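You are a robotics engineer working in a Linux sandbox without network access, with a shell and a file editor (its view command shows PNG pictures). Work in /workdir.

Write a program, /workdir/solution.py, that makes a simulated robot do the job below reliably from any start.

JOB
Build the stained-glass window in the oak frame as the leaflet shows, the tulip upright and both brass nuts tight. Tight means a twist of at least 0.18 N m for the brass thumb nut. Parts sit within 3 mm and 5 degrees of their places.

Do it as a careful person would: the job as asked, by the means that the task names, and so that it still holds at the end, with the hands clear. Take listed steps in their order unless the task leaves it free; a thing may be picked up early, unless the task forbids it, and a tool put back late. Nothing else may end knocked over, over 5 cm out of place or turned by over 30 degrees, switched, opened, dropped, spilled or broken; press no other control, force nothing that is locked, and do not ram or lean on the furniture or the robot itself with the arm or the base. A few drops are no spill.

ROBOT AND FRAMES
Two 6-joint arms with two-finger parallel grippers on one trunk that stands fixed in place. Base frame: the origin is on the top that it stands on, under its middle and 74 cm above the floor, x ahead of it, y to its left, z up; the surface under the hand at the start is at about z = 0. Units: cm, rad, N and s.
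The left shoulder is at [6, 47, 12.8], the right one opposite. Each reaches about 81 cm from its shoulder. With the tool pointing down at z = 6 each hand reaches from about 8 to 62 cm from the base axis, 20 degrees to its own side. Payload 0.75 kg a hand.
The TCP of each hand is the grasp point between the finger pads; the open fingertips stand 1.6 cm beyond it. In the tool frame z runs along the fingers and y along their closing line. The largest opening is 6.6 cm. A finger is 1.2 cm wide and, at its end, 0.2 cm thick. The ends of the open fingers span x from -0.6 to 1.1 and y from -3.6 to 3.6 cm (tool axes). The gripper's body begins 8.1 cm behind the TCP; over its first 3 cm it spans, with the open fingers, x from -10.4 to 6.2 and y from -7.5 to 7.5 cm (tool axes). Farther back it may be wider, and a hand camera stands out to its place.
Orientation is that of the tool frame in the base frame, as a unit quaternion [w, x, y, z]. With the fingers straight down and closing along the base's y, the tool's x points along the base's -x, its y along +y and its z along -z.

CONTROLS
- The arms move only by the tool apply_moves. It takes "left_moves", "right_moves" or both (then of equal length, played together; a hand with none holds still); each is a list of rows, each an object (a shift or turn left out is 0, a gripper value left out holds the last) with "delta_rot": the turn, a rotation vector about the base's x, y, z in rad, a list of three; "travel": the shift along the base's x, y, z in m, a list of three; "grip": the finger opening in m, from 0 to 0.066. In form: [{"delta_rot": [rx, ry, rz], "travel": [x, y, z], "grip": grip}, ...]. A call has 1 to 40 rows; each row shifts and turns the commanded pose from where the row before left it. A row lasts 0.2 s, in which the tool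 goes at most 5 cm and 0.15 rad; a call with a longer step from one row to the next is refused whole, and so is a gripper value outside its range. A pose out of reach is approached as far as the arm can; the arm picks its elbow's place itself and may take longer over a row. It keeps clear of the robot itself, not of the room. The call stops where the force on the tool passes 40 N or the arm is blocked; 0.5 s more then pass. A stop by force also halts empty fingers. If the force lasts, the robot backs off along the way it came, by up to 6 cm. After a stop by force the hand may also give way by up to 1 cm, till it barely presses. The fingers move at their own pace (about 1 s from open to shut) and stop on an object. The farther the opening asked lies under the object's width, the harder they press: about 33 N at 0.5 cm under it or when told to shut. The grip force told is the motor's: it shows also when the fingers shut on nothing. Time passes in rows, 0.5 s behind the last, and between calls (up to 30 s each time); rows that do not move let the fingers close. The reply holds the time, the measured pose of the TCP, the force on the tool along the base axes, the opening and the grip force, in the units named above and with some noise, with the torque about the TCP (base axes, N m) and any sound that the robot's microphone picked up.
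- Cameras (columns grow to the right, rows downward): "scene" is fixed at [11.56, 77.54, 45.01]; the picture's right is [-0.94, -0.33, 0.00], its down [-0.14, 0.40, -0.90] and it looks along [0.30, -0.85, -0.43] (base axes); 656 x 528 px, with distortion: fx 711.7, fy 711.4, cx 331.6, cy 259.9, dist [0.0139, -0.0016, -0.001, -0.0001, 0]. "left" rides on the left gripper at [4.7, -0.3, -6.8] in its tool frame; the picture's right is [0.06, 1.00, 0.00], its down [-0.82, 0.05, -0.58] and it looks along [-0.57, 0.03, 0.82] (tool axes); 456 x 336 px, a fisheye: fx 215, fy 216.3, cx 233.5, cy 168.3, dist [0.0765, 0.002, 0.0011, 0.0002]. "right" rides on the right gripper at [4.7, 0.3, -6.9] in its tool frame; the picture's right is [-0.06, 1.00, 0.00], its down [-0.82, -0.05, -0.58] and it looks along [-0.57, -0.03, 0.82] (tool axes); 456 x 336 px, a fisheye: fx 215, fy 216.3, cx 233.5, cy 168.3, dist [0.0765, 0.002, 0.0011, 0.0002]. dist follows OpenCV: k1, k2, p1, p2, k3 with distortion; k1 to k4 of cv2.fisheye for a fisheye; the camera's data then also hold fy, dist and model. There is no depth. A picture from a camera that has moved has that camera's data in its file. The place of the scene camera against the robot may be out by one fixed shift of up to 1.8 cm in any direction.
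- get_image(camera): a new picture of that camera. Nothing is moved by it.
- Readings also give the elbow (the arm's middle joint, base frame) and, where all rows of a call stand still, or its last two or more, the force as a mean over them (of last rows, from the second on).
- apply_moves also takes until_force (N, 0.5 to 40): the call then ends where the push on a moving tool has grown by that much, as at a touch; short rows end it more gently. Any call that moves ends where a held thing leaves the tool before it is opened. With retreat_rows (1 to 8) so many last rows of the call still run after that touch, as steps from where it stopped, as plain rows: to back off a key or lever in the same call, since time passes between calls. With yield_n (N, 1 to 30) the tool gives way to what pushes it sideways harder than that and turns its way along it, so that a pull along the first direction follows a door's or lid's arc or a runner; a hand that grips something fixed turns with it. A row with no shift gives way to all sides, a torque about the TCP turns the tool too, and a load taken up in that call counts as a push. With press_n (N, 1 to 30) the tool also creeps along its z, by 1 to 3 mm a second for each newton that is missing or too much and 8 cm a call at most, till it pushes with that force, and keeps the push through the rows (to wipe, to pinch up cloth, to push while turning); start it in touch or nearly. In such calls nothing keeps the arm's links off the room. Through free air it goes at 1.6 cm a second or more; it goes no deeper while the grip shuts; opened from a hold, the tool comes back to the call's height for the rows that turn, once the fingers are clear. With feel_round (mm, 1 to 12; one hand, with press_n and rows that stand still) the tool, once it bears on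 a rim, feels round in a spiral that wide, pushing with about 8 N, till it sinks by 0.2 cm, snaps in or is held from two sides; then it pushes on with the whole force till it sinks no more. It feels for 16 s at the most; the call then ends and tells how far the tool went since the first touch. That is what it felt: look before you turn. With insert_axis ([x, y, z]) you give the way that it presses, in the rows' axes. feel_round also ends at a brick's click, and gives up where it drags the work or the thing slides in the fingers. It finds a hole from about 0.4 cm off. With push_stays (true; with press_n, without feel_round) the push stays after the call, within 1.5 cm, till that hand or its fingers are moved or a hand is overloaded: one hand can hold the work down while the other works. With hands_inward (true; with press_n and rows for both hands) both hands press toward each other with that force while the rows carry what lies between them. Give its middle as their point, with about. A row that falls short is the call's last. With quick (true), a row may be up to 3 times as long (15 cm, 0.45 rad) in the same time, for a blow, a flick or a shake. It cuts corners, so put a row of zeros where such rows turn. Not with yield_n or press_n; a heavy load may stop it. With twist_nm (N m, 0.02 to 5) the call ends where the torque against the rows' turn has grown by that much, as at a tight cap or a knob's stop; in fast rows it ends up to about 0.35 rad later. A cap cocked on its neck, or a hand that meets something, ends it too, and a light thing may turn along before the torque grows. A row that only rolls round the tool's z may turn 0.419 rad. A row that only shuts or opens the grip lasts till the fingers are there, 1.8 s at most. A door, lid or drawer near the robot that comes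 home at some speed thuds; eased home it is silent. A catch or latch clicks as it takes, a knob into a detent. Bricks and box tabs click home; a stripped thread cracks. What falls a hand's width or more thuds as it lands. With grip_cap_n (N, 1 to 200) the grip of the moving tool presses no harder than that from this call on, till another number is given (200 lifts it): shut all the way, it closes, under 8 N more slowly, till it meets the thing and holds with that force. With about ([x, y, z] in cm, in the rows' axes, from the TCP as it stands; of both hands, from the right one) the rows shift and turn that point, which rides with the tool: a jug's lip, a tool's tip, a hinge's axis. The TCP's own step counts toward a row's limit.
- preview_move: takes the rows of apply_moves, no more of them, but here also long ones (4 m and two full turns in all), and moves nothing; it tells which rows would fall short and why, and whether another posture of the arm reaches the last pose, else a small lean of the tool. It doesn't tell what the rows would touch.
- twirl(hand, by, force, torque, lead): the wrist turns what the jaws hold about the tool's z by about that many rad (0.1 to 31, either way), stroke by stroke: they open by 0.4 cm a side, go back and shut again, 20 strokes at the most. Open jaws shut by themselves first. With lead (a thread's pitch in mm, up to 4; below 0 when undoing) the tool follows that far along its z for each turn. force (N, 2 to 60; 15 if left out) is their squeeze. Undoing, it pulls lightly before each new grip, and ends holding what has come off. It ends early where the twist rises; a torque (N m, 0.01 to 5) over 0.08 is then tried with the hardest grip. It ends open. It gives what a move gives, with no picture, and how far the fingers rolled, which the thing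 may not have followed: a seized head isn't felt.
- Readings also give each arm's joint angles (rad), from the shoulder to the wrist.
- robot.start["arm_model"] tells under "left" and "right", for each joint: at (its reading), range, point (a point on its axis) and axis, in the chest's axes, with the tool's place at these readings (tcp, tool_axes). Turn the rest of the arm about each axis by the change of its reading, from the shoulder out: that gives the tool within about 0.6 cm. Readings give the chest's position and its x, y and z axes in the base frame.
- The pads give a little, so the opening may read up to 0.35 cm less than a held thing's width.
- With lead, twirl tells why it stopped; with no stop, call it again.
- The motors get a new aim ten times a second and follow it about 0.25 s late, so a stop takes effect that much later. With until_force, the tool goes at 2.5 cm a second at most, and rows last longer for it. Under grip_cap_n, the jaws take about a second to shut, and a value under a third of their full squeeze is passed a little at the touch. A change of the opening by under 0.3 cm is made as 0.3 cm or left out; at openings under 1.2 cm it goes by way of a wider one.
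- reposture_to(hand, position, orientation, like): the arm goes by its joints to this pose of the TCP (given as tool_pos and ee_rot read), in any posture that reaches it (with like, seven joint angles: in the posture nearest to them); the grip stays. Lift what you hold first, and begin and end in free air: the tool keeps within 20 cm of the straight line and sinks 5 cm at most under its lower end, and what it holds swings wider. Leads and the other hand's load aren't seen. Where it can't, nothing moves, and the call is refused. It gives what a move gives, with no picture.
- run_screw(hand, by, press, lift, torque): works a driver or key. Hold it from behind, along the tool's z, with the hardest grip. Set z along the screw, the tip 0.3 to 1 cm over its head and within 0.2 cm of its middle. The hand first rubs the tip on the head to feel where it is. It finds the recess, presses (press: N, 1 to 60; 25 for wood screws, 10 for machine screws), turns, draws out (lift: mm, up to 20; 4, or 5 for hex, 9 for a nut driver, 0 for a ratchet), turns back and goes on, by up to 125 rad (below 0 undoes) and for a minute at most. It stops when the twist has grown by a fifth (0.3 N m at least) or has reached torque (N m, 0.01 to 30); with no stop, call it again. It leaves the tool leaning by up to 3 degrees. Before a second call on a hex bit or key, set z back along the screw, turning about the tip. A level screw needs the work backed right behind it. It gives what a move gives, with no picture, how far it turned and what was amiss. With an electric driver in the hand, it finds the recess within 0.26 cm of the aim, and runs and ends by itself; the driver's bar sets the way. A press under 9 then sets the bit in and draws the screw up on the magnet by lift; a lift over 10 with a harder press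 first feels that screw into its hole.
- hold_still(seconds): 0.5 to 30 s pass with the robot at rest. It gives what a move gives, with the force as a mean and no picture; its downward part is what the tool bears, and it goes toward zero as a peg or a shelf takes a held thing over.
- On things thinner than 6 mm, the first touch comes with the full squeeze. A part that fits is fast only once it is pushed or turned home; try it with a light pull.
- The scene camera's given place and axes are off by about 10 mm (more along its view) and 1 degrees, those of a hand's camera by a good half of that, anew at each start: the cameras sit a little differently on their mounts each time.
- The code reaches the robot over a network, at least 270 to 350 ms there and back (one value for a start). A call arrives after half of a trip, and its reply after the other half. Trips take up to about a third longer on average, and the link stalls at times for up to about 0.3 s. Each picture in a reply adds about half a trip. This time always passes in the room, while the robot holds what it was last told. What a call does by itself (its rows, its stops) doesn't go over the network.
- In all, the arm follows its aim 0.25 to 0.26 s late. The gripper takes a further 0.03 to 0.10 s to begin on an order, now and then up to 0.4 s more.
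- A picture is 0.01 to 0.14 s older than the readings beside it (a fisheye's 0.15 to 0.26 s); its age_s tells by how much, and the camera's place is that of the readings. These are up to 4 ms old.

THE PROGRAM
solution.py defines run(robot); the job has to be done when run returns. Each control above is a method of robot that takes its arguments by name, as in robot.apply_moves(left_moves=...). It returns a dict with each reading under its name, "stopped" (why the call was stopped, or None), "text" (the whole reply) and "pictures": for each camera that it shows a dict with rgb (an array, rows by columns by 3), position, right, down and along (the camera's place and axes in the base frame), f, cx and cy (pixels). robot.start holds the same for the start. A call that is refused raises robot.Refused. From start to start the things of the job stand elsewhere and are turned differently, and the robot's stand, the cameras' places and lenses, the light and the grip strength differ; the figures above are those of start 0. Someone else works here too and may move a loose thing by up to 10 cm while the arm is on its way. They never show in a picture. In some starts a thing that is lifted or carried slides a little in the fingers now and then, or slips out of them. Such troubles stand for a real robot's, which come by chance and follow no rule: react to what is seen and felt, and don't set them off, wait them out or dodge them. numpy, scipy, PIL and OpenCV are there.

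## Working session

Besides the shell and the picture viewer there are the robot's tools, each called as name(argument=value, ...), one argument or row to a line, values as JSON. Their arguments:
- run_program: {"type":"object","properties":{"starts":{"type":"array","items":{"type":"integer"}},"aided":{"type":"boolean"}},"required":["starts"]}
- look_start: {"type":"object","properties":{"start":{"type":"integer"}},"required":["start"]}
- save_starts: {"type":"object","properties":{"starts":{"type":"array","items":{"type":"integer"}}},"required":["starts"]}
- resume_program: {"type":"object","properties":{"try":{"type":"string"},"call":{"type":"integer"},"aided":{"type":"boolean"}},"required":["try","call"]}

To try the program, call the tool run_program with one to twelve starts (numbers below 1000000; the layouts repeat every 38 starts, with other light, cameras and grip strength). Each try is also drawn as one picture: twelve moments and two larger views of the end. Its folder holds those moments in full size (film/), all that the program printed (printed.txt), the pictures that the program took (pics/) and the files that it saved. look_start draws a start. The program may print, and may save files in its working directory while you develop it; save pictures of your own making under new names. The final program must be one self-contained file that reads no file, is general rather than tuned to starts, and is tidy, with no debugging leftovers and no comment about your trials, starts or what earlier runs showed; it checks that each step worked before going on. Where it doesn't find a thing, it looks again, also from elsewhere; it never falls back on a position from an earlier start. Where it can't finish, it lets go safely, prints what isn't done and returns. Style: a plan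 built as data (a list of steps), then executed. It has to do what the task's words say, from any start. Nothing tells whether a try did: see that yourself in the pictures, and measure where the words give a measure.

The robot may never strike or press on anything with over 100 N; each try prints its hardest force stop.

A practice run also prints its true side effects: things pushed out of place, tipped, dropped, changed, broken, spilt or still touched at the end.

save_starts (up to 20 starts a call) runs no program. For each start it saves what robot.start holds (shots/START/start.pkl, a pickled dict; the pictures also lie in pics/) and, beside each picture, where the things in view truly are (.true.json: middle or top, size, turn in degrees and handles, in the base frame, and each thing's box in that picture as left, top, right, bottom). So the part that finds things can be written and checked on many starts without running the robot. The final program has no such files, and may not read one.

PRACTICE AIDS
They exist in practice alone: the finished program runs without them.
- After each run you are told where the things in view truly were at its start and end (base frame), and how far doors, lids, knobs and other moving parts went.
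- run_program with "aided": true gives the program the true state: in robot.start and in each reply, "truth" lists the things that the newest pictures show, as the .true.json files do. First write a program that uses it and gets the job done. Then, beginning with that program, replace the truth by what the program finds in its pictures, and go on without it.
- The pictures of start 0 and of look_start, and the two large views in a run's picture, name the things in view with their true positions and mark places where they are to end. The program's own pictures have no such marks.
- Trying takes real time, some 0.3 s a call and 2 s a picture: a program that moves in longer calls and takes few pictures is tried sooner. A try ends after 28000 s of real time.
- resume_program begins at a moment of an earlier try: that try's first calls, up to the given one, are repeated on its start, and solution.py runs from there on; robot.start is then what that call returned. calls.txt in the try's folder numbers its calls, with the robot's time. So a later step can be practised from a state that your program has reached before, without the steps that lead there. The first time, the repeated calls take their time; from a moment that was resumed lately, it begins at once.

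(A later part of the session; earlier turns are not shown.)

```bash
cd /workdir; cat src/70_work.py
```

```text
# ---------------------------------------------------------------- taking and passing things

STRIP_WIDTHS = 0.9, 1.2


def across_strip(thing, grip):
    return thing.kind in (SHORT, LONG) and grip.width in STRIP_WIDTHS


def between_fingers(thing):
    """Whether a held thing, as it is thought to sit, reaches in between the pads."""
    pads = itertools.product((-0.1, 0.35, 0.8), np.linspace(-0.5, 0.5, 15) * thing.parent.opening, (0.0, 0.5, 1.0, 1.45))
    return thing.kind.shape.distance(carry(invert(thing.place), np.array(list(pads)))).min() < 0.1


class Mistaken(Trouble):
    """A thing is where it was thought to be, but rests otherwise."""


class Hands:
    """Takes things, passes them from hand to hand and lets them go."""

    def __init__(self, world, driver, eyes):
        self.world, self.driver, self.eyes = world, driver, eyes

    def in_hand(self, thing, *sigmas):
        """A covariance for a held thing from deviations in the tool's axes."""
        to_thing = adjoint(invert(thing.place) @ shift(*PAD))
        return to_thing @ spread(*sigmas) @ to_thing.T

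    def sighted(self, view, thing):
        """Looks whether a thing, and the stand that it rests in, are where they were."""
        ease, stand = min(len(thing.failed_picks), 3), thing.parent
        enough = 0.35 - 0.05 * ease if thing.kind is PANE else 0.42 - 0.02 * ease
        if isinstance(stand, Arm):
            return self.eyes.measure(view, thing).quality > enough - 0.15
        if stand is None:
            to_thing = adjoint(invert(pose(thing.place[:3, :3], thing.place[:3, 3] - thing.middle())))
            doubts = [to_thing @ spread(size, size, size / 4, size, size, 6 * size) @ to_thing.T for size in (0.1, 0.7)]
            return self.eyes.follow(view, thing, doubts, enough).quality > enough
        if self.eyes.follow(view, stand, (STAYED, NUDGED)).quality > 0.6:
            enough -= 0.15
        return self.eyes.measure(view, thing).quality > enough

    def require_same_side(self, view, strip):
        """Tells from near by whether a loose short strip lies flat or on edge, and makes sure that this was known."""
        before, on_edge = self.world.save(), abs(strip.world()[2, 2]) > 0.7
        quality, state = self.eyes.suppose_there(strip, [view])
        self.world.restore(state)
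        if quality > 0.4 and on_edge != (abs(strip.world()[2, 2]) > 0.7):
            raise Mistaken(f'the {strip.name} rests on another side')
        self.world.restore(before)

    def reach(self, thing, pick):
        """Brings the open fingers round a thing, looking at it on the way."""
        arm = pick.arm
        self.driver.grip(arm, pick.opening)
        self.driver.travel(arm, arm.joints_for(thing.world() @ pick.tool @ shift(z=-STAND_OFF)))
        for back in (STAND_OFF, 2.6):
            self.driver.glide(arm, thing.world() @ pick.tool @ shift(z=-back))
            view = self.eyes.snap(arm)
            self.eyes.measure_fingers(view)
            if back == STAND_OFF and thing.kind is SHORT and thing.parent is None and len(thing.failed_picks) % 3 != 2:
                self.require_same_side(view, thing)
            if not self.sighted(view, thing):
                self.world.blanks += [thing.middle()] * (thing.parent is None)
                raise Trouble(f'the {thing.name} is not seen where it was')
        deeper = 0.12 * min(len(thing.failed_picks), 2) * (thing.parent is None)
        for _ in range(3):
            target = shift(z=-deeper) @ thing.world() @ pick.tool
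            if not self.driver.glide(arm, target, 0.8) or norm(target[:3, 3] - arm.world()[:3, 3]) < 0.18:
                break
        if norm(target[:3, 3] - arm.world()[:3, 3]) > 0.6:
            raise Trouble(f'the fingers do not get round the {thing.name}')

    def shut_on(self, thing, pick):
        """Shuts the fingers; their gap tells whether they hold the thing."""
        arm, grip, stand = pick.arm, pick.grip, thing.parent
        self.driver.grip(arm, 0.0)
        least, most = STRIP_WIDTHS if across_strip(thing, grip) else (grip.width, grip.width)
        if not max(least - max(0.45, least / 5), EMPTY) < arm.opening < most + 0.25:
            raise Trouble(f'the fingers missed the {thing.name}')
        off = twist_of(invert(pick.tool) @ invert(thing.world()) @ arm.world()) * (1, 0, 1, 0, 1, 0)
        arm.load, arm.grip = thing, grip
        thing.home = (stand, thing.place) if stand and stand.kind else None
        self.world.reset(thing, arm, invert(grip.tool @ twisted(off)), np.zeros((6, 6)))
        self.world.loosen(thing, self.in_hand(thing, 0.12, 0.03, 0.12, 1.0, 2.0, 1.0))
        if stand and stand.kind:
            self.world.loosen(stand, spread(0.3, 0.3, 0, 0, 0, 1.5))

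    def grasp(self, thing, pick):
        """Takes hold of a thing; if that fails, the hand opens and draws back."""
        try:
            self.reach(thing, pick)
            self.shut_on(thing, pick)
        except Trouble as trouble:
            thing.failed_picks += (thing.world() @ pick.tool,)
            thing.missing = not isinstance(thing.parent, Arm) and not isinstance(trouble, Mistaken)
            self.driver.grip(pick.arm, pick.opening)
            self.back_off(pick.arm)
            raise

    def take(self, thing, pick):
        """Takes a thing and lifts it free; if it does not come, the hand lets it be."""
        arm, stand = pick.arm, thing.parent
        self.driver.park(arm.other)
        clear = thing.middle()[2] + lift_for(thing)
        self.grasp(thing, pick)
        for _ in range(3):
            self.driver.glide(arm, shift(z=clear - thing.middle()[2]) @ arm.world())
            self.check_hold(arm)
            if thing.middle()[2] > clear - 0.8:
                return
        if thing.middle()[2] < clear - 1.6:
            self.driver.relax(arm)
            self.let_go(arm, stand)
            thing.failed_picks, thing.missing = thing.failed_picks + (arm.world(),), True
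            self.back_off(arm)
            raise Trouble(f'the {thing.name} does not come free')

    def feel_strip(self, arm):
        """A strip is wider than it is thick, so the fingers' gap tells which way round it is held."""
        thing, grip, width = arm.load, arm.grip, STRIP_WIDTHS[int(arm.opening > 0.95)]
        if across_strip(thing, grip) and width != grip.width:
            middle = thing.kind.shape.middle
            quarter = shift(*middle) @ turn(X if thing.kind is SHORT else Z, np.pi / 2) @ shift(*-middle)
            seating = grip.seating if thing.kind is LONG else 0 if width < 1 else NEVER
            arm.grip = Grip(quarter @ grip.tool, width, grip.cost, seating)
            self.world.relabel(thing, invert(quarter))

    def check_hold(self, arm):
        """Looks where the held thing now sits in the fingers, and gives that view."""
        self.feel_strip(arm)
        view = self.eyes.snap(arm)
        self.see_held(view, arm.load)
        return view

    def see_held(self, view, thing):
        """Follows a held thing that may have slid in the fingers, and tells whether the view shows it well."""
        doubts = [self.in_hand(thing, move, 0, move, tilt, swing, tilt)
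                  for move, tilt, swing in ((0.04, 0.2, 0.6), (0.35, 0.5, 7.0), (0.9, 0.5, 15.0))]
        if thing.kind is PANE and thing.parent.grip.width < 1:
            return view.arm is not thing.parent and self.see_motif(view, thing, doubts)
        before = self.world.save()
        for count in (3, 2, 1):
            seen = self.eyes.follow(view, thing, doubts[:count])
            if count == 1 or between_fingers(thing):
                break
            self.world.restore(before)
        slide = self.eyes.slide_of(view, thing) if thing.kind is LONG and seen.quality > 0.45 else 0.0
        if slide:
            before, thing.place = self.world.save(), thing.place @ shift(z=slide)
            self.world.loosen(thing, spread(0, 0, 0.25, 0, 0, 0))
            slid = self.eyes.measure(view, thing)
            if slid.quality < seen.quality - 0.01 or (slid.quality - 0.4) * slid.amount < (seen.quality - 0.4) * seen.amount + 0.5:
                self.world.restore(before)
        return seen.quality > 0.45 and seen.amount > 6

    def see_motif(self, view, pane, doubts):
        """Finds a held pane by its motif, and then fits its edges as far as the motif bears that out."""
        stayed, _ = self.eyes.face([view], pane, pane.world(), 0.4).find(pane.name, np.array([-4, 0, 4]) * DEG)
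        likeness, place = self.eyes.face([view], pane, pane.world(), 4.0).find(pane.name, np.arange(-60, 61, 5) * DEG)
        if likeness > max(stayed + 0.07, LIKE):
            pane.place = invert(pane.parent.world()) @ place
            self.world.loosen(pane, doubts[1] / 2)
        before = self.world.save()
        for count in (2, 1):
            self.eyes.follow(view, pane, doubts[:count], 0.3 if likeness > LIKE else 0.45)
            fitted, _ = self.eyes.face([view], pane, pane.world(), 0.4).find(pane.name)
            if fitted > likeness - 0.1:
                return fitted > LIKE
            self.world.restore(before)
        return False

    def require_unmoved(self, thing, place):
        """Makes sure that a held thing still sits in the fingers about as it did."""
        slid = twist_of(shift(*-PAD) @ thing.place @ invert(place) @ shift(*PAD))
        if norm(slid[:3]) > 0.7 or norm(slid[3:]) > 8 * DEG:
            raise Trouble(f'the {thing.name} has slid in the fingers')

    def inspect(self, pane):
        """Looks at a held pane with the other hand's camera, for its own sees it only edge on."""
        arm, place, views = pane.parent, pane.place, []
        points = carry(pane.world(), PANE.shape.middle + 0.6 * (PANE.shape.corners - PANE.shape.middle))
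        for _ in range(2):
            self.eyes.go_to_see(arm.other, points, (16, 32), (-20, 85), lambda backs: -25 * np.abs(backs @ pane.world()[:3, 1]),
                                self.world.shapes([pane]), views)
            views.append(self.eyes.snap(arm.other))
            if self.see_held(views[-1], pane):
                break
        self.require_unmoved(pane, place)

    def held_grip(self, arm):
        return arm.grip._replace(tool=invert(arm.load.place))

    def let_go(self, arm, parent, room=0.8):
        thing, arm.load = arm.load, None
        self.world.attach(thing, parent)
        self.driver.grip(arm, opening_for(arm.grip, room))

    def back_off(self, arm, distance=STAND_OFF):
        """Draws the hand away, the clearest way between straight back and straight up."""
        tool, obstacles = arm.world(), self.world.obstacles(arm)
        ways = [unit(share * Z - (1 - share) * tool[:3, 2] + 0.01 * X) for share in (0, 0.25, 0.5, 0.75, 1)]
        paths = [straight(arm, tool, shift(*way * distance) @ tool) for way in ways]
        marks = []
        for joints in paths:
            gaps = clearance(arm, joints[1:], obstacles, cap=1.0)
            marks.append(gaps.min() + gaps.mean() + 20 * min(joint_room(arm.side, joints).min(), 0))
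        self.driver.follow(arm, paced(arm.side, within_limits(arm.side, paths[np.argmax(marks)]), 1.5, 0.09))

    def hand_over(self, thing, pick, meeting):
        giver, taker = pick.arm.other, pick.arm
        self.driver.park(taker)
        self.driver.travel(giver, meeting)
        place = thing.place
        self.check_hold(giver)
        self.require_unmoved(thing, place)
        if thing.kind is PANE and giver.grip.width < 1:
            self.inspect(thing)
        self.grasp(thing, pick)
        giver.load = None
        self.driver.grip(giver, opening_for(giver.grip, 1.0))
        self.driver.glide(giver, giver.world() @ shift(z=-STAND_OFF))
        self.check_hold(taker)

    def put_down(self, arm, place):
        thing = arm.load
        self.driver.park(arm.other)
        self.driver.travel(arm, arm.joints_for(shift(z=STAND_OFF) @ place @ invert(thing.place)))
        self.check_hold(arm)
        for height in np.array([0.8, -0.15]) + tip_lift(place @ invert(thing.place)):
            self.driver.glide(arm, shift(z=height) @ place @ invert(thing.place), 0.7)
        self.let_go(arm, None, 1.0)
        self.world.reset(thing, None, place, spread(0.3, 0.3, 0.2, 3, 3, 3))
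        self.back_off(arm)


# ---------------------------------------------------------------- fitting the parts

LOOKS, PECKS_A_LOOK = 6, 4
FREE_PUSH, TOUCH_PUSH = 7.0, 7.5
AIMS = 0.03 * (np.indices((27, 27)).reshape(2, -1).T - 13)
CANTED = spread(0.15, 0.15, 0.25, 6, 5, 3)
PITCH, NUT_START, NUT_FLATS = 0.1, 0.6, 2.33
RUN_DOWN_TWIST, TIGHT_TWIST = 0.22, 0.33


class Fitting:
    """Brings a held part into its place in the frame."""

    def __init__(self, world, driver, eyes, planner, hands, frame):
        self.world, self.driver, self.eyes, self.planner, self.hands = world, driver, eyes, planner, hands
        self.frame, self.turns = frame, 0.0

    def seat(self, step):
        height, place = step.place[2, 3], self.frame.world() @ step.place
        if step.action == 'stand':
            return Seat(place, BASE_TOP - height, 0)
        if step.part == SHORT.name:
            return Seat(place, POST_TOP + 0.6 - height, 7)
        if step.action == 'slide':
            return Seat(place, POST_TOP - height, 11 if height == BASE_TOP else 4)
        return Seat(place, STUD_TOP - height, 0)

    def built(self):
        return [thing for thing in self.world.things if thing.built]

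    def see_frame(self, views):
        """Fits the frame and what stands in it to these views."""
        fits = []
        for view in views:
            fits.append(self.eyes.follow(view, self.frame, (STAYED, NUDGED)))
            for thing in self.built():
                if thing.kind in (LONG, RAIL):
                    self.eyes.measure(view, thing)
        fits = [seen for seen in fits if seen.amount > 25]
        if fits and max(seen.quality for seen in fits) < 0.35:
            self.frame.missing = True
            raise Trouble('the frame is not seen where it was')

    def watch(self, part):
        """Looks at the held part and the frame with both cameras; gives the other's view and whether it shows the part."""
        own, other = self.hands.check_hold(part.parent), self.eyes.snap(part.parent.other)
        self.see_frame([own, other])
        return other, self.hands.see_held(other, part)

    def goal(self, step, part, height, aside=(0, 0)):
        """The tool's pose that holds the part so high over its place."""
        return self.frame.world() @ shift(*aside, height) @ step.place @ invert(part.place)

    def miss(self, step, part, joints=None):
        """Where the part's two lower ends are against their places, in the frame's axes; now or at those readings."""
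        ends = np.array([(x, 0, 0) for x in part.kind.shape.bounds[:, 0] * (part.kind is not NUT)])
        place = part.world() if joints is None else part.parent.tool_at(joints) @ part.place
        return carry(invert(self.frame.world() @ step.place) @ place, ends) - ends

    def height(self, step, part):
        return self.miss(step, part)[:, 2].mean()

    def bring_over(self, step, part):
        """Takes the part over its place, and gives the height at which it is to be let go."""
        arm, seat = part.parent, self.seat(step)
        cost, place, release = self.planner.placings(part, seat, arm, [self.hands.held_grip(arm)])[0]
        if not np.isfinite(cost):
            raise Trouble(f'the {part.name} cannot be seated as it is held')
        self.world.relabel(part, invert(invert(seat.place) @ place))
        self.driver.park(arm.other)
        self.driver.travel(arm, arm.joints_for(self.goal(step, part, seat.entry + HOVER)))
        return release

    def observe(self, step, part, release, earlier):
        """Takes the other camera to where it sees the part enter, otherwise than in the earlier views."""
        arm, seat = part.parent, self.seat(step)
        ends = part.kind.shape.bounds[:, 0] * (0.9 if part.kind is not NUT else 0)
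        spots = [(x, 0, 0.3) for x in ends] + [(0, 0, 5.5)] * (part.kind is PANE)
        points = carry(shift(z=seat.entry) @ seat.place, np.array(spots))
        own = unit(arm.camera.world()[:3, 3] - points.mean(0))
        keep_off = [shape for height in (seat.entry, (seat.entry + release) / 2, release)
                    for shape in arm.shapes(arm.joints_for(self.goal(step, part, height)))]
        face_on = 20 if step.action == 'slide' else 8 * (step.action != 'stand' and not earlier)
        self.driver.grip(arm.other, WIDEST)
        self.eyes.go_to_see(
            arm.other, points, (14, 38), (10, 65), lambda backs: 8 * (backs @ own) ** 2 - face_on * (backs @ seat.place[:3, 1]) ** 2,
            self.world.shapes([part]), earlier[-2:], keep_off)

    def hover(self, step, part, height, aim):
        for _ in range(4):
            self.driver.settle(part.parent, self.goal(step, part, height, aim), -Z)
            if np.abs(self.miss(step, part)[:, :2] - aim).max() < 0.07 or part.parent.push > FREE_PUSH + TOUCH_PUSH:
                break

    def press(self, step, part, level, aim):
        """Lowers the part slowly toward a level, and gives the height that it reaches."""
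        arm = part.parent
        way = straight(arm, arm.world(), self.goal(step, part, level, aim))
        self.driver.follow(arm, paced(arm.side, way, 0.5, 0.03), touching=True)
        return self.height(step, part)

    def feel_stud(self, step, nut, top):
        """Touches the stud's top with the nut's rim, and gives the height at which that happens."""
        aside = 0.75 * (invert(self.frame.world()) @ nut.parent.world())[:2, 1]
        self.hover(step, nut, top + 0.5, aside)
        touch = self.press(step, nut, top - 0.55, aside)
        self.driver.glide(nut.parent, self.goal(step, nut, top + 0.8, aside), 0.8)
        return np.clip(touch, top - 0.3, top + 0.3)

    def next_aim(self, step, part, touches):
        """Where the mouth most likely is, given the readings at which the part did not go in, each with its weight."""
        odds = np.exp(-0.5 * (norm(AIMS) / 0.15) ** 2)
        for joints, weight in touches:
            odds *= 1 - weight * np.exp(-0.5 * (norm(AIMS - self.miss(step, part, joints)[:, :2].mean(0)) / 0.07) ** 2)
        return AIMS[(np.exp(-0.5 * (norm(AIMS - AIMS[:, None]) / 0.06) ** 2) @ odds).argmax()]

    def goes_in(self, step, part, mouth, aim, touch):
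        """Lowers the part into the mouth. Tells whether it sank without a touch, and is then seen to be inside."""
        levels = mouth - np.array([0.55] if part.kind is NUT else [0.65, 1.2]) - 0.3 * (part.kind is SHORT)
        if not all(self.press(step, part, level, aim) < level + 0.24 and part.parent.push < touch for level in levels):
            return False
        held = part.place
        self.watch(part)
        self.hands.require_unmoved(part, held)
        miss = self.miss(step, part)
        return miss[:, 2].mean() < levels[-1] + 0.6 and miss[:, 2].max() < mouth - 0.2 and np.abs(miss.mean(0)[:2]).max() < 0.55

    def enter(self, step, part, release):
        """Pecks with the part at its guides' mouth until it goes in, and looks anew after every few pecks."""
        arm, held, views, touches = part.parent, part.place, [], []
        for look in range(LOOKS):
            mouth = self.seat(step).entry
            self.observe(step, part, release, views)
            view, seen = self.watch(part)
            views.append(view)
            self.hands.require_unmoved(part, held)
            if not seen and look < LOOKS / 2:
                continue
            self.driver.settle(arm, self.goal(step, part, mouth + 0.6), -Z)
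            touch = min(arm.push, FREE_PUSH) + TOUCH_PUSH
            self.watch(part)
            if part.kind is NUT:
                mouth = self.feel_stud(step, part, mouth)
            for _ in range(PECKS_A_LOOK):
                aim = self.next_aim(step, part, touches)
                self.hover(step, part, mouth + 0.35, aim)
                over = arm.joints
                if arm.push > touch:
                    mouth += 0.4
                elif self.goes_in(step, part, mouth, aim, touch):
                    return aim
                else:
                    touches += [(over, 0.7), (arm.joints, 0.35)]
                self.driver.glide(arm, self.goal(step, part, mouth + 0.8, aim), 0.8)
        raise Trouble(f'the {part.name} does not go in')

    def lower(self, step, part, height, aim):
        """Lowers the part in its guides a little at a time; if the hand is held up near the end, that will do."""
        top, seat, held = self.height(step, part), self.seat(step), part.place
        for level in np.linspace(top, height, int((top - height) / 2.0) + 2)[1:] if top > height else ():
            self.driver.glide(part.parent, self.goal(step, part, level, aim), 0.8)
            if self.height(step, part) > max(seat.drop, 1.2, level + 0.45):
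                raise Trouble(f'the {part.name} jams')
            if self.height(step, part) > level + 0.45:
                self.driver.relax(part.parent)
                break
        if part.kind is SHORT:
            self.hands.check_hold(part.parent)
            self.hands.require_unmoved(part, held)

    def insert(self, step, part):
        """Brings the part into its guides, lowers it as far as the hand can, lets it go and looks where it is."""
        arm, release = part.parent, self.bring_over(step, part)
        try:
            aim = self.enter(step, part, release)
            if part.kind is not NUT:
                self.lower(step, part, max(release, 0.35), aim)
        except Trouble:
            with contextlib.suppress(Trouble):
                if arm.load:
                    self.driver.glide(arm, shift(z=self.seat(step).entry + HOVER - self.height(step, part)) @ arm.world())
            if arm.load:
                raise
        top, self.turns = self.height(step, part), 0.0
        if arm.load:
            self.hands.let_go(arm, self.frame)
        self.world.loosen(self.frame, spread(0.05, 0.05, 0, 0, 0, 0.2))
        self.hands.back_off(arm)
        self.locate(step, part, [NUT_START] if part.kind is NUT else np.arange(0, max(top, 0) + 0.7, 0.6))

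    def locate(self, step, part, heights):
        """Looks at which of these heights over its place the part has come to rest; it is expected at the first."""
        doubt = spread(0.03, 0.03, 0.03, 0.05, 0.05, 1.5) if part.kind is LONG else spread(
            0.08, 0.08, 0.2, 6 if part.kind is SHORT else 1, 1, 1)
        self.world.reset(part, self.frame, shift(z=heights[0]) @ step.place, doubt)
        points = carry(part.world(), part.kind.shape.middle + 0.7 * (part.kind.shape.corners[::3] - part.kind.shape.middle))
        across, views, fresh = self.frame.world()[:3, 1], [], [self.eyes.snap(arm) for arm in self.world.arms]
        places = [shift(z=height) @ step.place for height in heights]
        for attempt in range(4):
            self.see_frame(fresh)
            views += fresh
            trials = [self.eyes.try_out(part, self.frame, place, doubt, views) for place in places]
            if attempt > 1 and part.kind is SHORT:
                trials += [self.eyes.try_out(part, self.frame, shift(z=0.8) @ place @ turn(Y, tilt * DEG), CANTED, views)
                           for place in places for tilt in (-30, -15, 15, 30)]
            marks = np.array([quality for quality, _ in trials]) - 0.1 * (np.arange(len(trials)) > 0)
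            if marks.argmax() == 0 and marks[0] > 0.5 - 0.05 * attempt or marks.max() > 0.4 and attempt > 1:
                self.world.restore(trials[marks.argmax()][1])
                if marks.argmax() > 0:
                    raise Trouble(f'the {part.name} has stuck above its place')
                return
            view = attempt < 3 and self.eyes.view_of(points, (15, 34), (5, 55), lambda backs: -12 * (backs @ across) ** 2,
                                                     self.world.shapes([part]), views[2:])
            fresh = [view] if view else []
        self.world.lose(part)
        raise Trouble(f'the {part.name} is not seen in its place')

    def stroke(self, step, pick, height, angle, twist):
        """Shuts the fingers on the nut and turns it clockwise. Gives how far, and whether it came to that twist."""
        arm = pick.arm

        def swing(first, last, level, **options):
            seat = self.frame.world() @ shift(z=level) @ step.place
            tools = np.array([seat @ turn(Z, -heading) @ pick.tool for heading in np.linspace(first, last, 20)])
            return self.driver.follow(arm, paced(arm.side, arm.joints_for(tools), 1.5, 0.13), **options)

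        def heading():
            offset = invert(self.frame.world() @ step.place) @ arm.world() @ invert(pick.tool)
            return (np.pi / 2 - np.arctan2(offset[1, 0], offset[0, 0])) % (2 * np.pi) - np.pi / 2

        swing(heading(), 0.0, height)
        self.driver.grip(arm, 0.0)
        gripped = abs(arm.opening - NUT_FLATS) < 0.35
        if gripped:
            swing(0.0, angle, max(height - PITCH * angle / (2 * np.pi), 0), touching=True, twist_nm=twist)
        turned, stop = heading(), self.driver.stop or ''
        self.driver.grip(arm, pick.opening)
        if not gripped:
            raise Trouble('the fingers missed the nut')
        return turned, 'torque' in stop

    def screw(self, step, nut):
        """Runs a nut down its stud, counting the turns, and tightens it until it stops stroke after stroke."""
        pick, angle = self.planner.stroke(nut, self.seat(step))
        arm, stops = pick.arm, []
        self.driver.park(arm.other)
        try:
            self.hands.reach(nut, pick)
            while sum(stops[-5:]) < (3 if self.turns > 0.8 * NUT_START / PITCH else 5):
                if self.turns > NUT_START / PITCH + 3 or len(stops) > 100:
                    self.turns = 0.7 * NUT_START / PITCH
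                    raise Trouble('the nut does not get tight')
                turned, stopped = self.stroke(step, pick, max(NUT_START - PITCH * self.turns, 0), angle,
                                              TIGHT_TWIST if any(stops[-1:]) else RUN_DOWN_TWIST)
                stops.append(stopped)
                self.turns += turned / (2 * np.pi)
                nut.place = shift(z=max(NUT_START - PITCH * self.turns, 0)) @ step.place
                if len(stops) % 3 == 2:
                    self.see_frame([self.eyes.snap(arm)])
        finally:
            self.hands.back_off(arm)
        self.locate(step, nut, [0.0, NUT_START + 0.1])
```

```bash
cd /workdir; cat src/55_eyes.py
```

```text
# ---------------------------------------------------------------- looking

LIKE = 0.5


class Ground:
    """The table from above, put together from several views, at some height over whatever things rest on."""

    CORNER, SIZE = np.array([-8.0, -76.0]), np.array([82.0, 136.0])

    def __init__(self, views, scene, height, material, cell):
        self.cell = cell
        grid = self.CORNER + cell * np.indices((self.SIZE / cell).astype(int)[::-1])[::-1].transpose(1, 2, 0)
        points = np.dstack([grid, support_height(scene, grid.reshape(-1, 2)).reshape(grid.shape[:2]) + height])
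        total, self.weight = np.zeros((*grid.shape[:2], 4), np.float32), np.full(grid.shape[:2], 1e-6, np.float32)
        for view in views:
            pixels, sight = view.pixels(points), norm(points - view.pose[:3, 3])
            coarse = 4.0 * np.indices(view.size[::-1] // 4)[::-1].reshape(2, -1).T
            depth = view.cast(view.rays(coarse), view.robot_parts + scene)[0].reshape(view.size[::-1] // 4)
            free = look_up(cv2.erode(depth.astype(np.float32), np.ones((3, 3))), pixels / 4) > sight - 4
            weight = (view.shows(pixels) & free) * (view.pose[2, 3] / sight) ** 2 * (30 / sight) ** 3
            total += weight[..., None] * look_up(np.dstack([view.colours(), view.materials(0)[material]]), pixels)
            self.weight += weight
        total /= self.weight[..., None]
        self.seen, self.points = self.weight > 0.01, points
        self.suits = np.where(self.seen, total[..., 3] / 255, 0.3).astype(np.float32)
        slopes = gradients(cv2.GaussianBlur(total[..., :3] * np.float32((3, 2, 1)), (0, 0), 0.8))
        inside = cv2.erode(self.seen.astype(np.uint8), np.ones((5, 5)))
        self.edges = [inside * part / (slopes[0] + slopes[2] + 0.05 ** 2) for part in slopes]

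    def matches(self, length, width, count, wanted):
        """The poses at which a rectangle of the material suits it best, with their marks."""
        rim = min(0.6 + 0.15 * width, 2.0)
        reach = int((np.hypot(length, width) / 2 + 2 * rim) / self.cell)
        y, x = self.cell * (np.indices((2 * reach + 1,) * 2) - reach)
        angles = np.arange(0, np.pi, np.clip(0.7 * width / length, 3 * DEG, 6 * DEG if length > 3 else 45 * DEG))
        best, heading = np.full(self.suits.shape, -1, np.float32), np.zeros(self.suits.shape)
        for angle in angles:
            cos, sin = np.cos(angle), np.sin(angle)
            u, v = np.abs(cos * x + sin * y) - length / 2, np.abs(cos * y - sin * x) - width / 2
            out = np.maximum(u, v)
            inside, ring, band = out < 0, (out > 0.3 * rim) & (out < 1.3 * rim), np.exp(-(out / (0.35 * rim)) ** 2)
            nx, ny = np.where(u > v, cos, -sin), np.where(u > v, sin, cos)
            kernels = [inside / inside.sum() - 0.6 * ring / ring.sum()]
            kernels += [0.8 * band / band.sum() * part for part in (nx * nx - 0.3, 2 * nx * ny, ny * ny - 0.3)]
            marks = sum(cv2.filter2D(layer, -1, kernel.astype(np.float32))
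                        for layer, kernel in zip([self.suits] + self.edges, kernels))
            heading[marks > best] = angle
            best = np.maximum(best, marks)
        best[~wanted(self.points)] = -1
        for _ in range(count):
            at = np.unravel_index(best.argmax(), best.shape)
            yield best[at], shift(*self.points[at][:2]) @ turn(Z, heading[at])
            best[norm(self.points[..., :2] - self.points[at][:2]) < 1.0 + 0.25 * length] = -1


class Face:
    """A pane's plane, put together from several views, in which its motif is looked for up to `reach` away."""

    CELL = 0.2

    def __init__(self, views, scene, place, reach):
        self.middle, self.reach = place @ shift(z=PANE_HEIGHT / 2), reach
        self.x, self.z = self.square(reach + 5)
        total, weight = np.zeros((*self.x.shape, 2), np.float32), np.full(self.x.shape, 1e-12, np.float32)
        for view in views:
            off_face = carry(invert(self.middle), view.pose[:3, 3])[1]
            points = carry(self.middle, np.dstack([self.x, np.full(self.x.shape, 0.2 * np.sign(off_face)), self.z]))
            pixels, sight = view.pixels(points), norm(points - view.pose[:3, 3])
            free = view.shows(pixels) & (abs(off_face) > 0.15 * sight)
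            free[free] = view.cast(unit(points[free] - view.pose[:3, 3]), scene + view.robot_parts)[0] > sight[free] - 0.3
            share = free * (20 * abs(off_face) / sight ** 2) ** 3
            total += share[..., None] * look_up(view.colours(), pixels)[..., :2]
            weight += share
        self.colours, self.seen = total / weight[..., None], np.float32(weight > 1e-9)

    def square(self, half):
        steps = self.CELL * np.arange(-round(half / self.CELL), round(half / self.CELL) + 1)
        return np.meshgrid(steps, steps)

    def find(self, name, angles=(0.0,)):
        """How well the pane's motif suits the best of the poses in the plane, up to 1, and that pose."""
        ground, motif, blobs = MOTIFS[name]
        step = np.subtract(motif, ground)
        share = (self.colours - ground) @ step / (step @ step)
        foreign = norm(self.colours - ground - share.clip(-0.3, 1.3)[..., None] * step) / norm(step)
        side = np.float32(np.clip(3 * share - 1.5, -1, 1) * np.exp(-(foreign / 0.35) ** 2)) * self.seen
        (across, up), best = self.square(5), (-1.0, None)
        for angle in angles:
            x, z = np.abs(np.cos(angle) * across - np.sin(angle) * up), np.sin(angle) * across + np.cos(angle) * up
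            inside, z = (x < PANE_WIDTH / 2) & (np.abs(z) < PANE_HEIGHT / 2), z + PANE_HEIGHT / 2
            drawn = np.any([np.abs((x - cx - shear * (z - cz)) / wide) ** power + np.abs((z - cz) / high) ** power < 1
                            for cx, cz, wide, high, power, shear in blobs], 0)
            marks = 0
            for sign, zone in ((0.5, inside & drawn), (-0.5, inside & ~drawn)):
                total, seen = (cv2.filter2D(layer, -1, np.float32(zone / zone.sum())) for layer in (side, self.seen))
                marks = marks + sign * total / (0.8 * np.maximum(seen, 0.4) + 0.2)
            marks[np.hypot(self.x, self.z) > self.reach + 0.01] = -1
            at = np.unravel_index(marks.argmax(), marks.shape)
            place = self.middle @ shift(self.x[at], 0, self.z[at]) @ turn(Y, angle) @ shift(z=-PANE_HEIGHT / 2)
            best = max(best, (marks[at], place), key=lambda entry: entry[0])
        return best


def support_height(scene, spots):
    """The height of the table, or of the board or base on it, under these spots."""
    height = np.zeros(len(spots))
    for shape, place in scene:
        for kind in STANDS:
            if shape is kind.shape:
                length, width, top = kind.rests[0].footprint
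                local = carry(invert(place), np.c_[spots, height])[:, :2]
                height[(np.abs(local) < (length / 2, width / 2)).all(1)] = top
    return height


def propped(shape, place, scene):
    """The pose that a thing takes if it is let down there onto the table and onto the low things on it."""
    middle, points, zenith = carry(place, shape.middle), carry(place, shape.rim), np.r_[place[:2, 3], 300.0]
    rays = unit(points * (1, 1, 0) - zenith)
    depth = zenith[2] / -rays[:, 2]
    for other, at in scene:
        which, hit, _ = other.cast(carry(invert(at), zenith), rays @ at[:3, :3], depth)
        depth[which] = hit
    ground = zenith[2] + depth * rays[:, 2]
    slopes = 0.02 * (np.indices((41, 41)).reshape(2, -1).T - 20)
    lifts = (np.where(ground < 4, ground, 0) - points[:, 2] - slopes @ (points - middle)[:, :2].T).max(1)
    best = (lifts + 0.5 * norm(slopes)).argmin()
    return shift(*middle + lifts[best] * Z) @ turn(np.cross(np.r_[slopes[best], 0], Z), 1.0) @ shift(*-middle) @ place


def in_sight(eye, points, scene):
    """The share of the points that nothing hides from there."""
    rays, hidden = unit(points - eye), np.zeros(len(points), bool)
    for shape, place in scene:
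        hidden[shape.cast(carry(invert(place), eye), rays @ place[:3, :3], norm(points - eye) - 1.5)[0]] = True
    return 1 - hidden.mean()


class Eyes:
    """Takes pictures and brings what they show into the filter."""

    def __init__(self, robot, world, driver):
        self.robot, self.world, self.driver = robot, world, driver

    def snap(self, arm, picture=None):
        picture = picture or self.robot.get_image(camera=arm.side)['pictures'][arm.side]
        self.world.arm_moved(arm, read_joints(arm.side, camera_pose(picture) @ invert(arm.mount)))
        arm.table = table_colour(picture['rgb'], arm.table)
        view = View(picture, arm.table)
        view.arm, view.joints, view.opening, view.other = arm, arm.joints, arm.opening, arm.other.shapes()
        return self.aim(view)

    def aim(self, view):
        """Gives a view the pose that is now thought right for it."""
        tool = view.arm.tool_at(view.joints)
        view.pose = tool @ view.arm.camera.place
        view.robot_parts = [(finger_shape(round(view.opening, 1)), tool)] + view.other + TRUNK
        return view

    @contextlib.contextmanager
    def back_at(self, view):
        """Lets the filter go back to the posture in which a view was taken."""
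        now = view.arm.joints
        self.world.arm_moved(view.arm, view.joints)
        yield self.aim(view)
        self.world.arm_moved(view.arm, now)

    def measure_fingers(self, view):
        """Learns from the fingers' outline how the camera sits on its mount."""
        arm = view.arm
        with self.back_at(view):
            view.robot_parts = []
            seen = fit([view], finger_shape(round(view.opening, 2)), arm.world(), self.world.doubt(arm, arm.camera), [],
                       lambda points: points[:, 2] > -2.3)
            if seen.quality > 0.6:
                self.world.learn(arm, arm.camera, seen._replace(information=seen.information / 3, pull=seen.pull / 3))
        return seen

    def measure(self, view, thing, enough=0.45):
        """Fits a thing to a view, and learns from that if it suits."""
        with self.back_at(view):
            seen = fit([view], thing.kind.shape, thing.world(), self.world.doubt(thing, view.arm.camera),
                       self.world.shapes([thing]))
            if seen.quality > enough and seen.amount > 6:
                self.world.learn(thing, view.arm.camera, seen)
        return seen

    def follow(self, view, thing, doubts, enough=0.45):
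        """Fits a thing that may have shifted by one of these covariances; a wider one has to suit clearly better."""
        before, best, after = self.world.save(), None, None
        for doubt in doubts:
            needed = max(best.quality + 0.08, enough + 0.1) if best else enough
            self.world.restore(before)
            self.world.loosen(thing, doubt)
            seen = self.measure(view, thing, needed)
            if best is None or seen.quality > needed and seen.amount > 6:
                best, after = seen, self.world.save()
            if best.quality > 0.72 or best.amount <= 6:
                break
        self.world.restore(after)
        return best

    def face(self, views, pane, place, reach):
        return Face(list(map(self.aim, views)), self.world.shapes([pane]), place, reach)

    def slide_of(self, view, strip):
        """How far a long strip has slid along itself, by where its long edges are seen to end."""
        outline = Outline(self.aim(view), ENDLESS, strip.world(), self.world.shapes([strip]))
        if len(outline.points) < 10:
            return 0.0
        support = outline.weight * (agreement(*outline.measure(strip.world(), 2.0)[:2]) - 0.4)
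        slides = np.arange(-20, 21) * 0.25
        covered = np.abs(outline.points[:, 2] - LONG_LENGTH / 2 - slides[:, None]) < LONG_LENGTH / 2
        marks = covered @ support - (0.9 + 0.4 * np.abs(slides)) * (slides != 0)
        return slides[marks.argmax()]

    def shown(self, view, thing):
        """How much of a thing's edges a view should show."""
        return Outline(self.aim(view), thing.kind.shape, thing.world(), self.world.shapes([thing])).weight.sum()

    def best_views(self, views, thing, count):
        amounts = [self.shown(view, thing) for view in views]
        return [views[i] for i in np.argsort(amounts)[::-1][:count] if amounts[i] > 6]

    def try_out(self, thing, parent, place, covariance, views):
        """Supposes a thing to be about there. Gives how well the views bear that out, and the filter after them."""
        before = self.world.save()
        self.world.reset(thing, parent, place, covariance)
        fits = []
        for view in self.best_views(views, thing, 3):
            fits.append(self.measure(view, thing, 0.3))
            if fits[0].quality < 0.3:
                break
        quality = sum(seen.quality * seen.amount for seen in fits) / (sum(seen.amount for seen in fits) + 10)
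        if thing.kind is PANE:
            quality = 0.4 * quality + 0.6 * self.face(views, thing, thing.world(), 0.2).find(thing.name)[0]
        others = self.world.shapes([thing] + [other for other in self.world.things if other.parent is thing])
        overlap = thing.kind.shape.overlap(thing.world(), others + TRUNK)
        after = self.world.save()
        self.world.restore(before)
        return quality - overlap, after

    def suppose(self, thing, place, views, rests, good=0.72):
        """Tries the ways in which a thing may rest about there; gives the best mark and the filter after it."""
        best, guesses = (-1.0, None), [(place @ rest.place, rest, rest.doubt) for rest in rests]
        for guess, rest, _ in guesses[:] if rests[-1].rarity == FALLEN and thing.kind is not NUT else ():
            leaning = propped(thing.kind.shape, guess, self.world.shapes([thing]))
            if np.abs(carry(leaning, thing.kind.shape.corners) - carry(guess, thing.kind.shape.corners)).max() > 0.4:
                guesses.append((leaning, rest, PROPPED))
        for guess, rest, doubt in guesses:
            to_thing = adjoint(invert(rest.place))
            quality, state = self.try_out(thing, None, guess, to_thing @ doubt @ to_thing.T, views)
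            best = max(best, (quality - rest.rarity, state), key=lambda entry: entry[0])
            if best[0] > good:
                break
        return best

    def suppose_there(self, thing, views, good=0.72):
        """Tries the ways in which a loose thing may rest where it is thought to be."""
        spot, along = thing.middle()[:2], thing.world()[:2, thing.kind.shape.half.argmax()]
        place = shift(*spot, *support_height(self.world.shapes(), spot[None])) @ turn(Z, np.arctan2(along[1], along[0]))
        return self.suppose(thing, place, views, thing.kind.rests, good)

    def on_table(self, spots):
        """Which of these spots lie on the part of the table that belongs to the job."""
        inside = [shape.rough_distance(spots) > 1.0 for shape, _ in self.world.room[1:4]]
        inside += [norm(spots[..., :2] - at[:2]) > 10 for at in SHOULDERS.values()]
        return np.all(inside, 0) & (spots[..., 0] > -4) & (spots[..., 1] < 42)

    def candidates(self, kind, count, views, wanted, fallen):
        """Places where things of a kind may rest, each with its mark and its ways of resting.

        A place counts for less where a close look has found nothing.
        """
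        scene, rests = self.world.shapes(), [rest for rest in kind.rests if fallen or rest.rarity != FALLEN]
        taken = [thing.middle()[:2] for thing in self.world.things if thing.kind is kind and thing.known()]
        length, width, height = rests[0].footprint
        ground = Ground(list(map(self.aim, views)), scene, height, kind.material, 0.25 if width < 3 else 0.5)
        highest = 0 if kind in STANDS else BASE_TOP if fallen and kind.material != OAK else BOARD_TOP
        for mark, place in ground.matches(length, width, count + 3, lambda spots: self.on_table(spots) & wanted(spots)):
            place[2, 3] = support_height(scene, place[None, :2, 3])[0]
            if place[2, 3] <= highest and all(norm(place[:2, 3] - spot) > 2 for spot in taken):
                yield mark - 0.12 * sum(norm(place[:2, 3] - spot[:2]) < 3 for spot in self.world.blanks), place, rests

    def find(self, things, views, wanted=lambda spots: True, fallen=False):
        """Looks for things of one kind in the views, and tells whether all were found."""
        for thing in things:
            thing.parent, thing.found = None, False
        spots = sorted(self.candidates(things[0].kind, len(things), views, wanted, fallen), key=lambda spot: -spot[0])
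        for thing in things:
            best = 1.1, None, None
            for number, (mark, place, rests) in enumerate(spots):
                if mark + 0.33 < best[0]:
                    break
                quality, state = self.suppose(thing, place, views, rests)
                if quality > 0.3 and mark + quality / 2 > best[0]:
                    best = mark + quality / 2, state, number
            if best[1] is None:
                return False
            self.world.restore(best[1])
            del spots[best[2]]
        return True

    def find_pane(self, pane, views, centre, radius):
        """Looks by its motif for a pane that lies within a circle, and tells whether it was found."""
        finds = [self.face(views, pane, shift(*centre[:2], height) @ PANE.rests[0].place, radius)
                 .find(pane.name, np.arange(0, 360, 10) * DEG) for height in np.arange(0, BASE_TOP, 1.1)]
        place, best = max(finds, key=lambda find: find[0])[1], (LIKE, None)
        leaning = propped(PANE.shape, place, self.world.shapes([pane]))
        for guess, doubt in ((leaning, spread(0.3, 0.1, 0.3, 2, 4, 2)), (place, spread(0.4, 0.7, 0.4, 12, 4, 12))):
            middle = adjoint(shift(z=PANE_HEIGHT / 2))
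            quality, state = self.try_out(pane, None, guess, middle @ doubt @ middle.T, views)
            best = max(best, (quality - FALLEN * (guess is place), state), key=lambda entry: entry[0])
        if best[1]:
            self.world.restore(best[1])
        return bool(best[1])

    def face_colours(self, pane, views):
        """The colours over a pane's face, and the heights at which they lie."""
        grid = np.array(list(itertools.product(np.linspace(-2.6, 2.6, 12), [0], np.linspace(1.4, 6.2, 14))))
        total, weight = np.zeros(grid.shape), np.zeros(len(grid))
        for view in map(self.aim, views):
            off_face = carry(invert(pane.world()), view.pose[:3, 3])[1]
            points = carry(pane.world(), grid + 0.2 * np.sign(off_face) * Y)
            pixels, sight = view.pixels(points), norm(points - view.pose[:3, 3])
            free = view.cast(view.rays(pixels), self.world.shapes() + view.robot_parts)[0] > sight - 0.3
            share = (free & view.shows(pixels)) * (abs(off_face) / sight ** 2) ** 3
            total += share[:, None] * look_up(view.colours(), pixels[None])[0]
            weight += share
        return total[weight > 0, :2] / weight[weight > 0, None], grid[weight > 0, 2]

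    def stances(self, arm, target, distance, rise, count=3000):
        """Random readings at which the camera shows a point above its fingers, and its poses there."""
        heading, rise = RANDOM.uniform(0, 2 * np.pi, count), RANDOM.uniform(*rise, count) * DEG
        back = np.c_[np.cos(heading) * np.cos(rise), np.sin(heading) * np.cos(rise), np.sin(rise)]
        right = unit(np.cross(-back, Z))
        angles = np.c_[RANDOM.uniform(-np.pi, np.pi, count), RANDOM.uniform(-24, -14, count) * DEG]
        axes = np.stack([right, np.cross(-back, right), -back], -1) @ Rotation.from_euler('ZX', angles).as_matrix()
        cameras = poses(axes, target + back * RANDOM.uniform(*distance, (count, 1)))
        joints = arm.joints_for(cameras @ invert(arm.camera.place))
        usable = joint_room(arm.side, joints) > 0.1
        return joints[usable], cameras[usable]

    def go_to_see(self, arm, points, distance, rise, dislike, scene, earlier=(), keep_off=()):
        """Takes the camera to where it sees these points, if it can, and otherwise than in the earlier views.

        `dislike` rates the directions from the points to the camera.
        """
        target = np.mean(points, 0)
        joints, cameras = self.stances(arm, target, distance, rise)
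        places, sights = cameras[:, :3, 3], unit(carry(invert(cameras), np.array(points)))
        backs = unit(places - target)
        cost = 0.5 * norm(places - target) + 0.08 * way_between(joints, arm.joints) + dislike(backs)
        cost += 10 * (np.abs(sights[..., 1] + 0.3) > 0.28).mean(1)
        cost += sum(30 * np.maximum(backs @ unit(view.pose[:3, 3] - target) - 0.6, 0) for view in earlier)
        order = np.argsort(cost)[:600]
        obstacles = self.world.obstacles(arm) + list(keep_off)
        scene = scene + TRUNK + arm.other.shapes()
        failures = 0
        for batch in np.array_split(order, 10):
            for index in batch[clearance(arm, joints[batch], obstacles) > 2.4] if len(batch) else ():
                if in_sight(places[index], points, scene) > 0.6:
                    try:
                        self.driver.travel(arm, joints[index])
                        return True
                    except Trouble:
                        failures += 1
                        if failures > 2:
                            return False
        return False

    def view_of(self, points, distance, rise, dislike, scene, earlier=()):
        """A view of these points by the nearest hand that gets to see them; or None."""
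        for arm in sorted(self.world.arms, key=lambda arm: norm(np.mean(points, 0) - SHOULDERS[arm.side])):
            if not arm.load:
                self.driver.park(arm.other)
                self.driver.grip(arm, WIDEST)
                if self.go_to_see(arm, points, distance, rise, dislike, scene, earlier):
                    return self.snap(arm)
        return None
```

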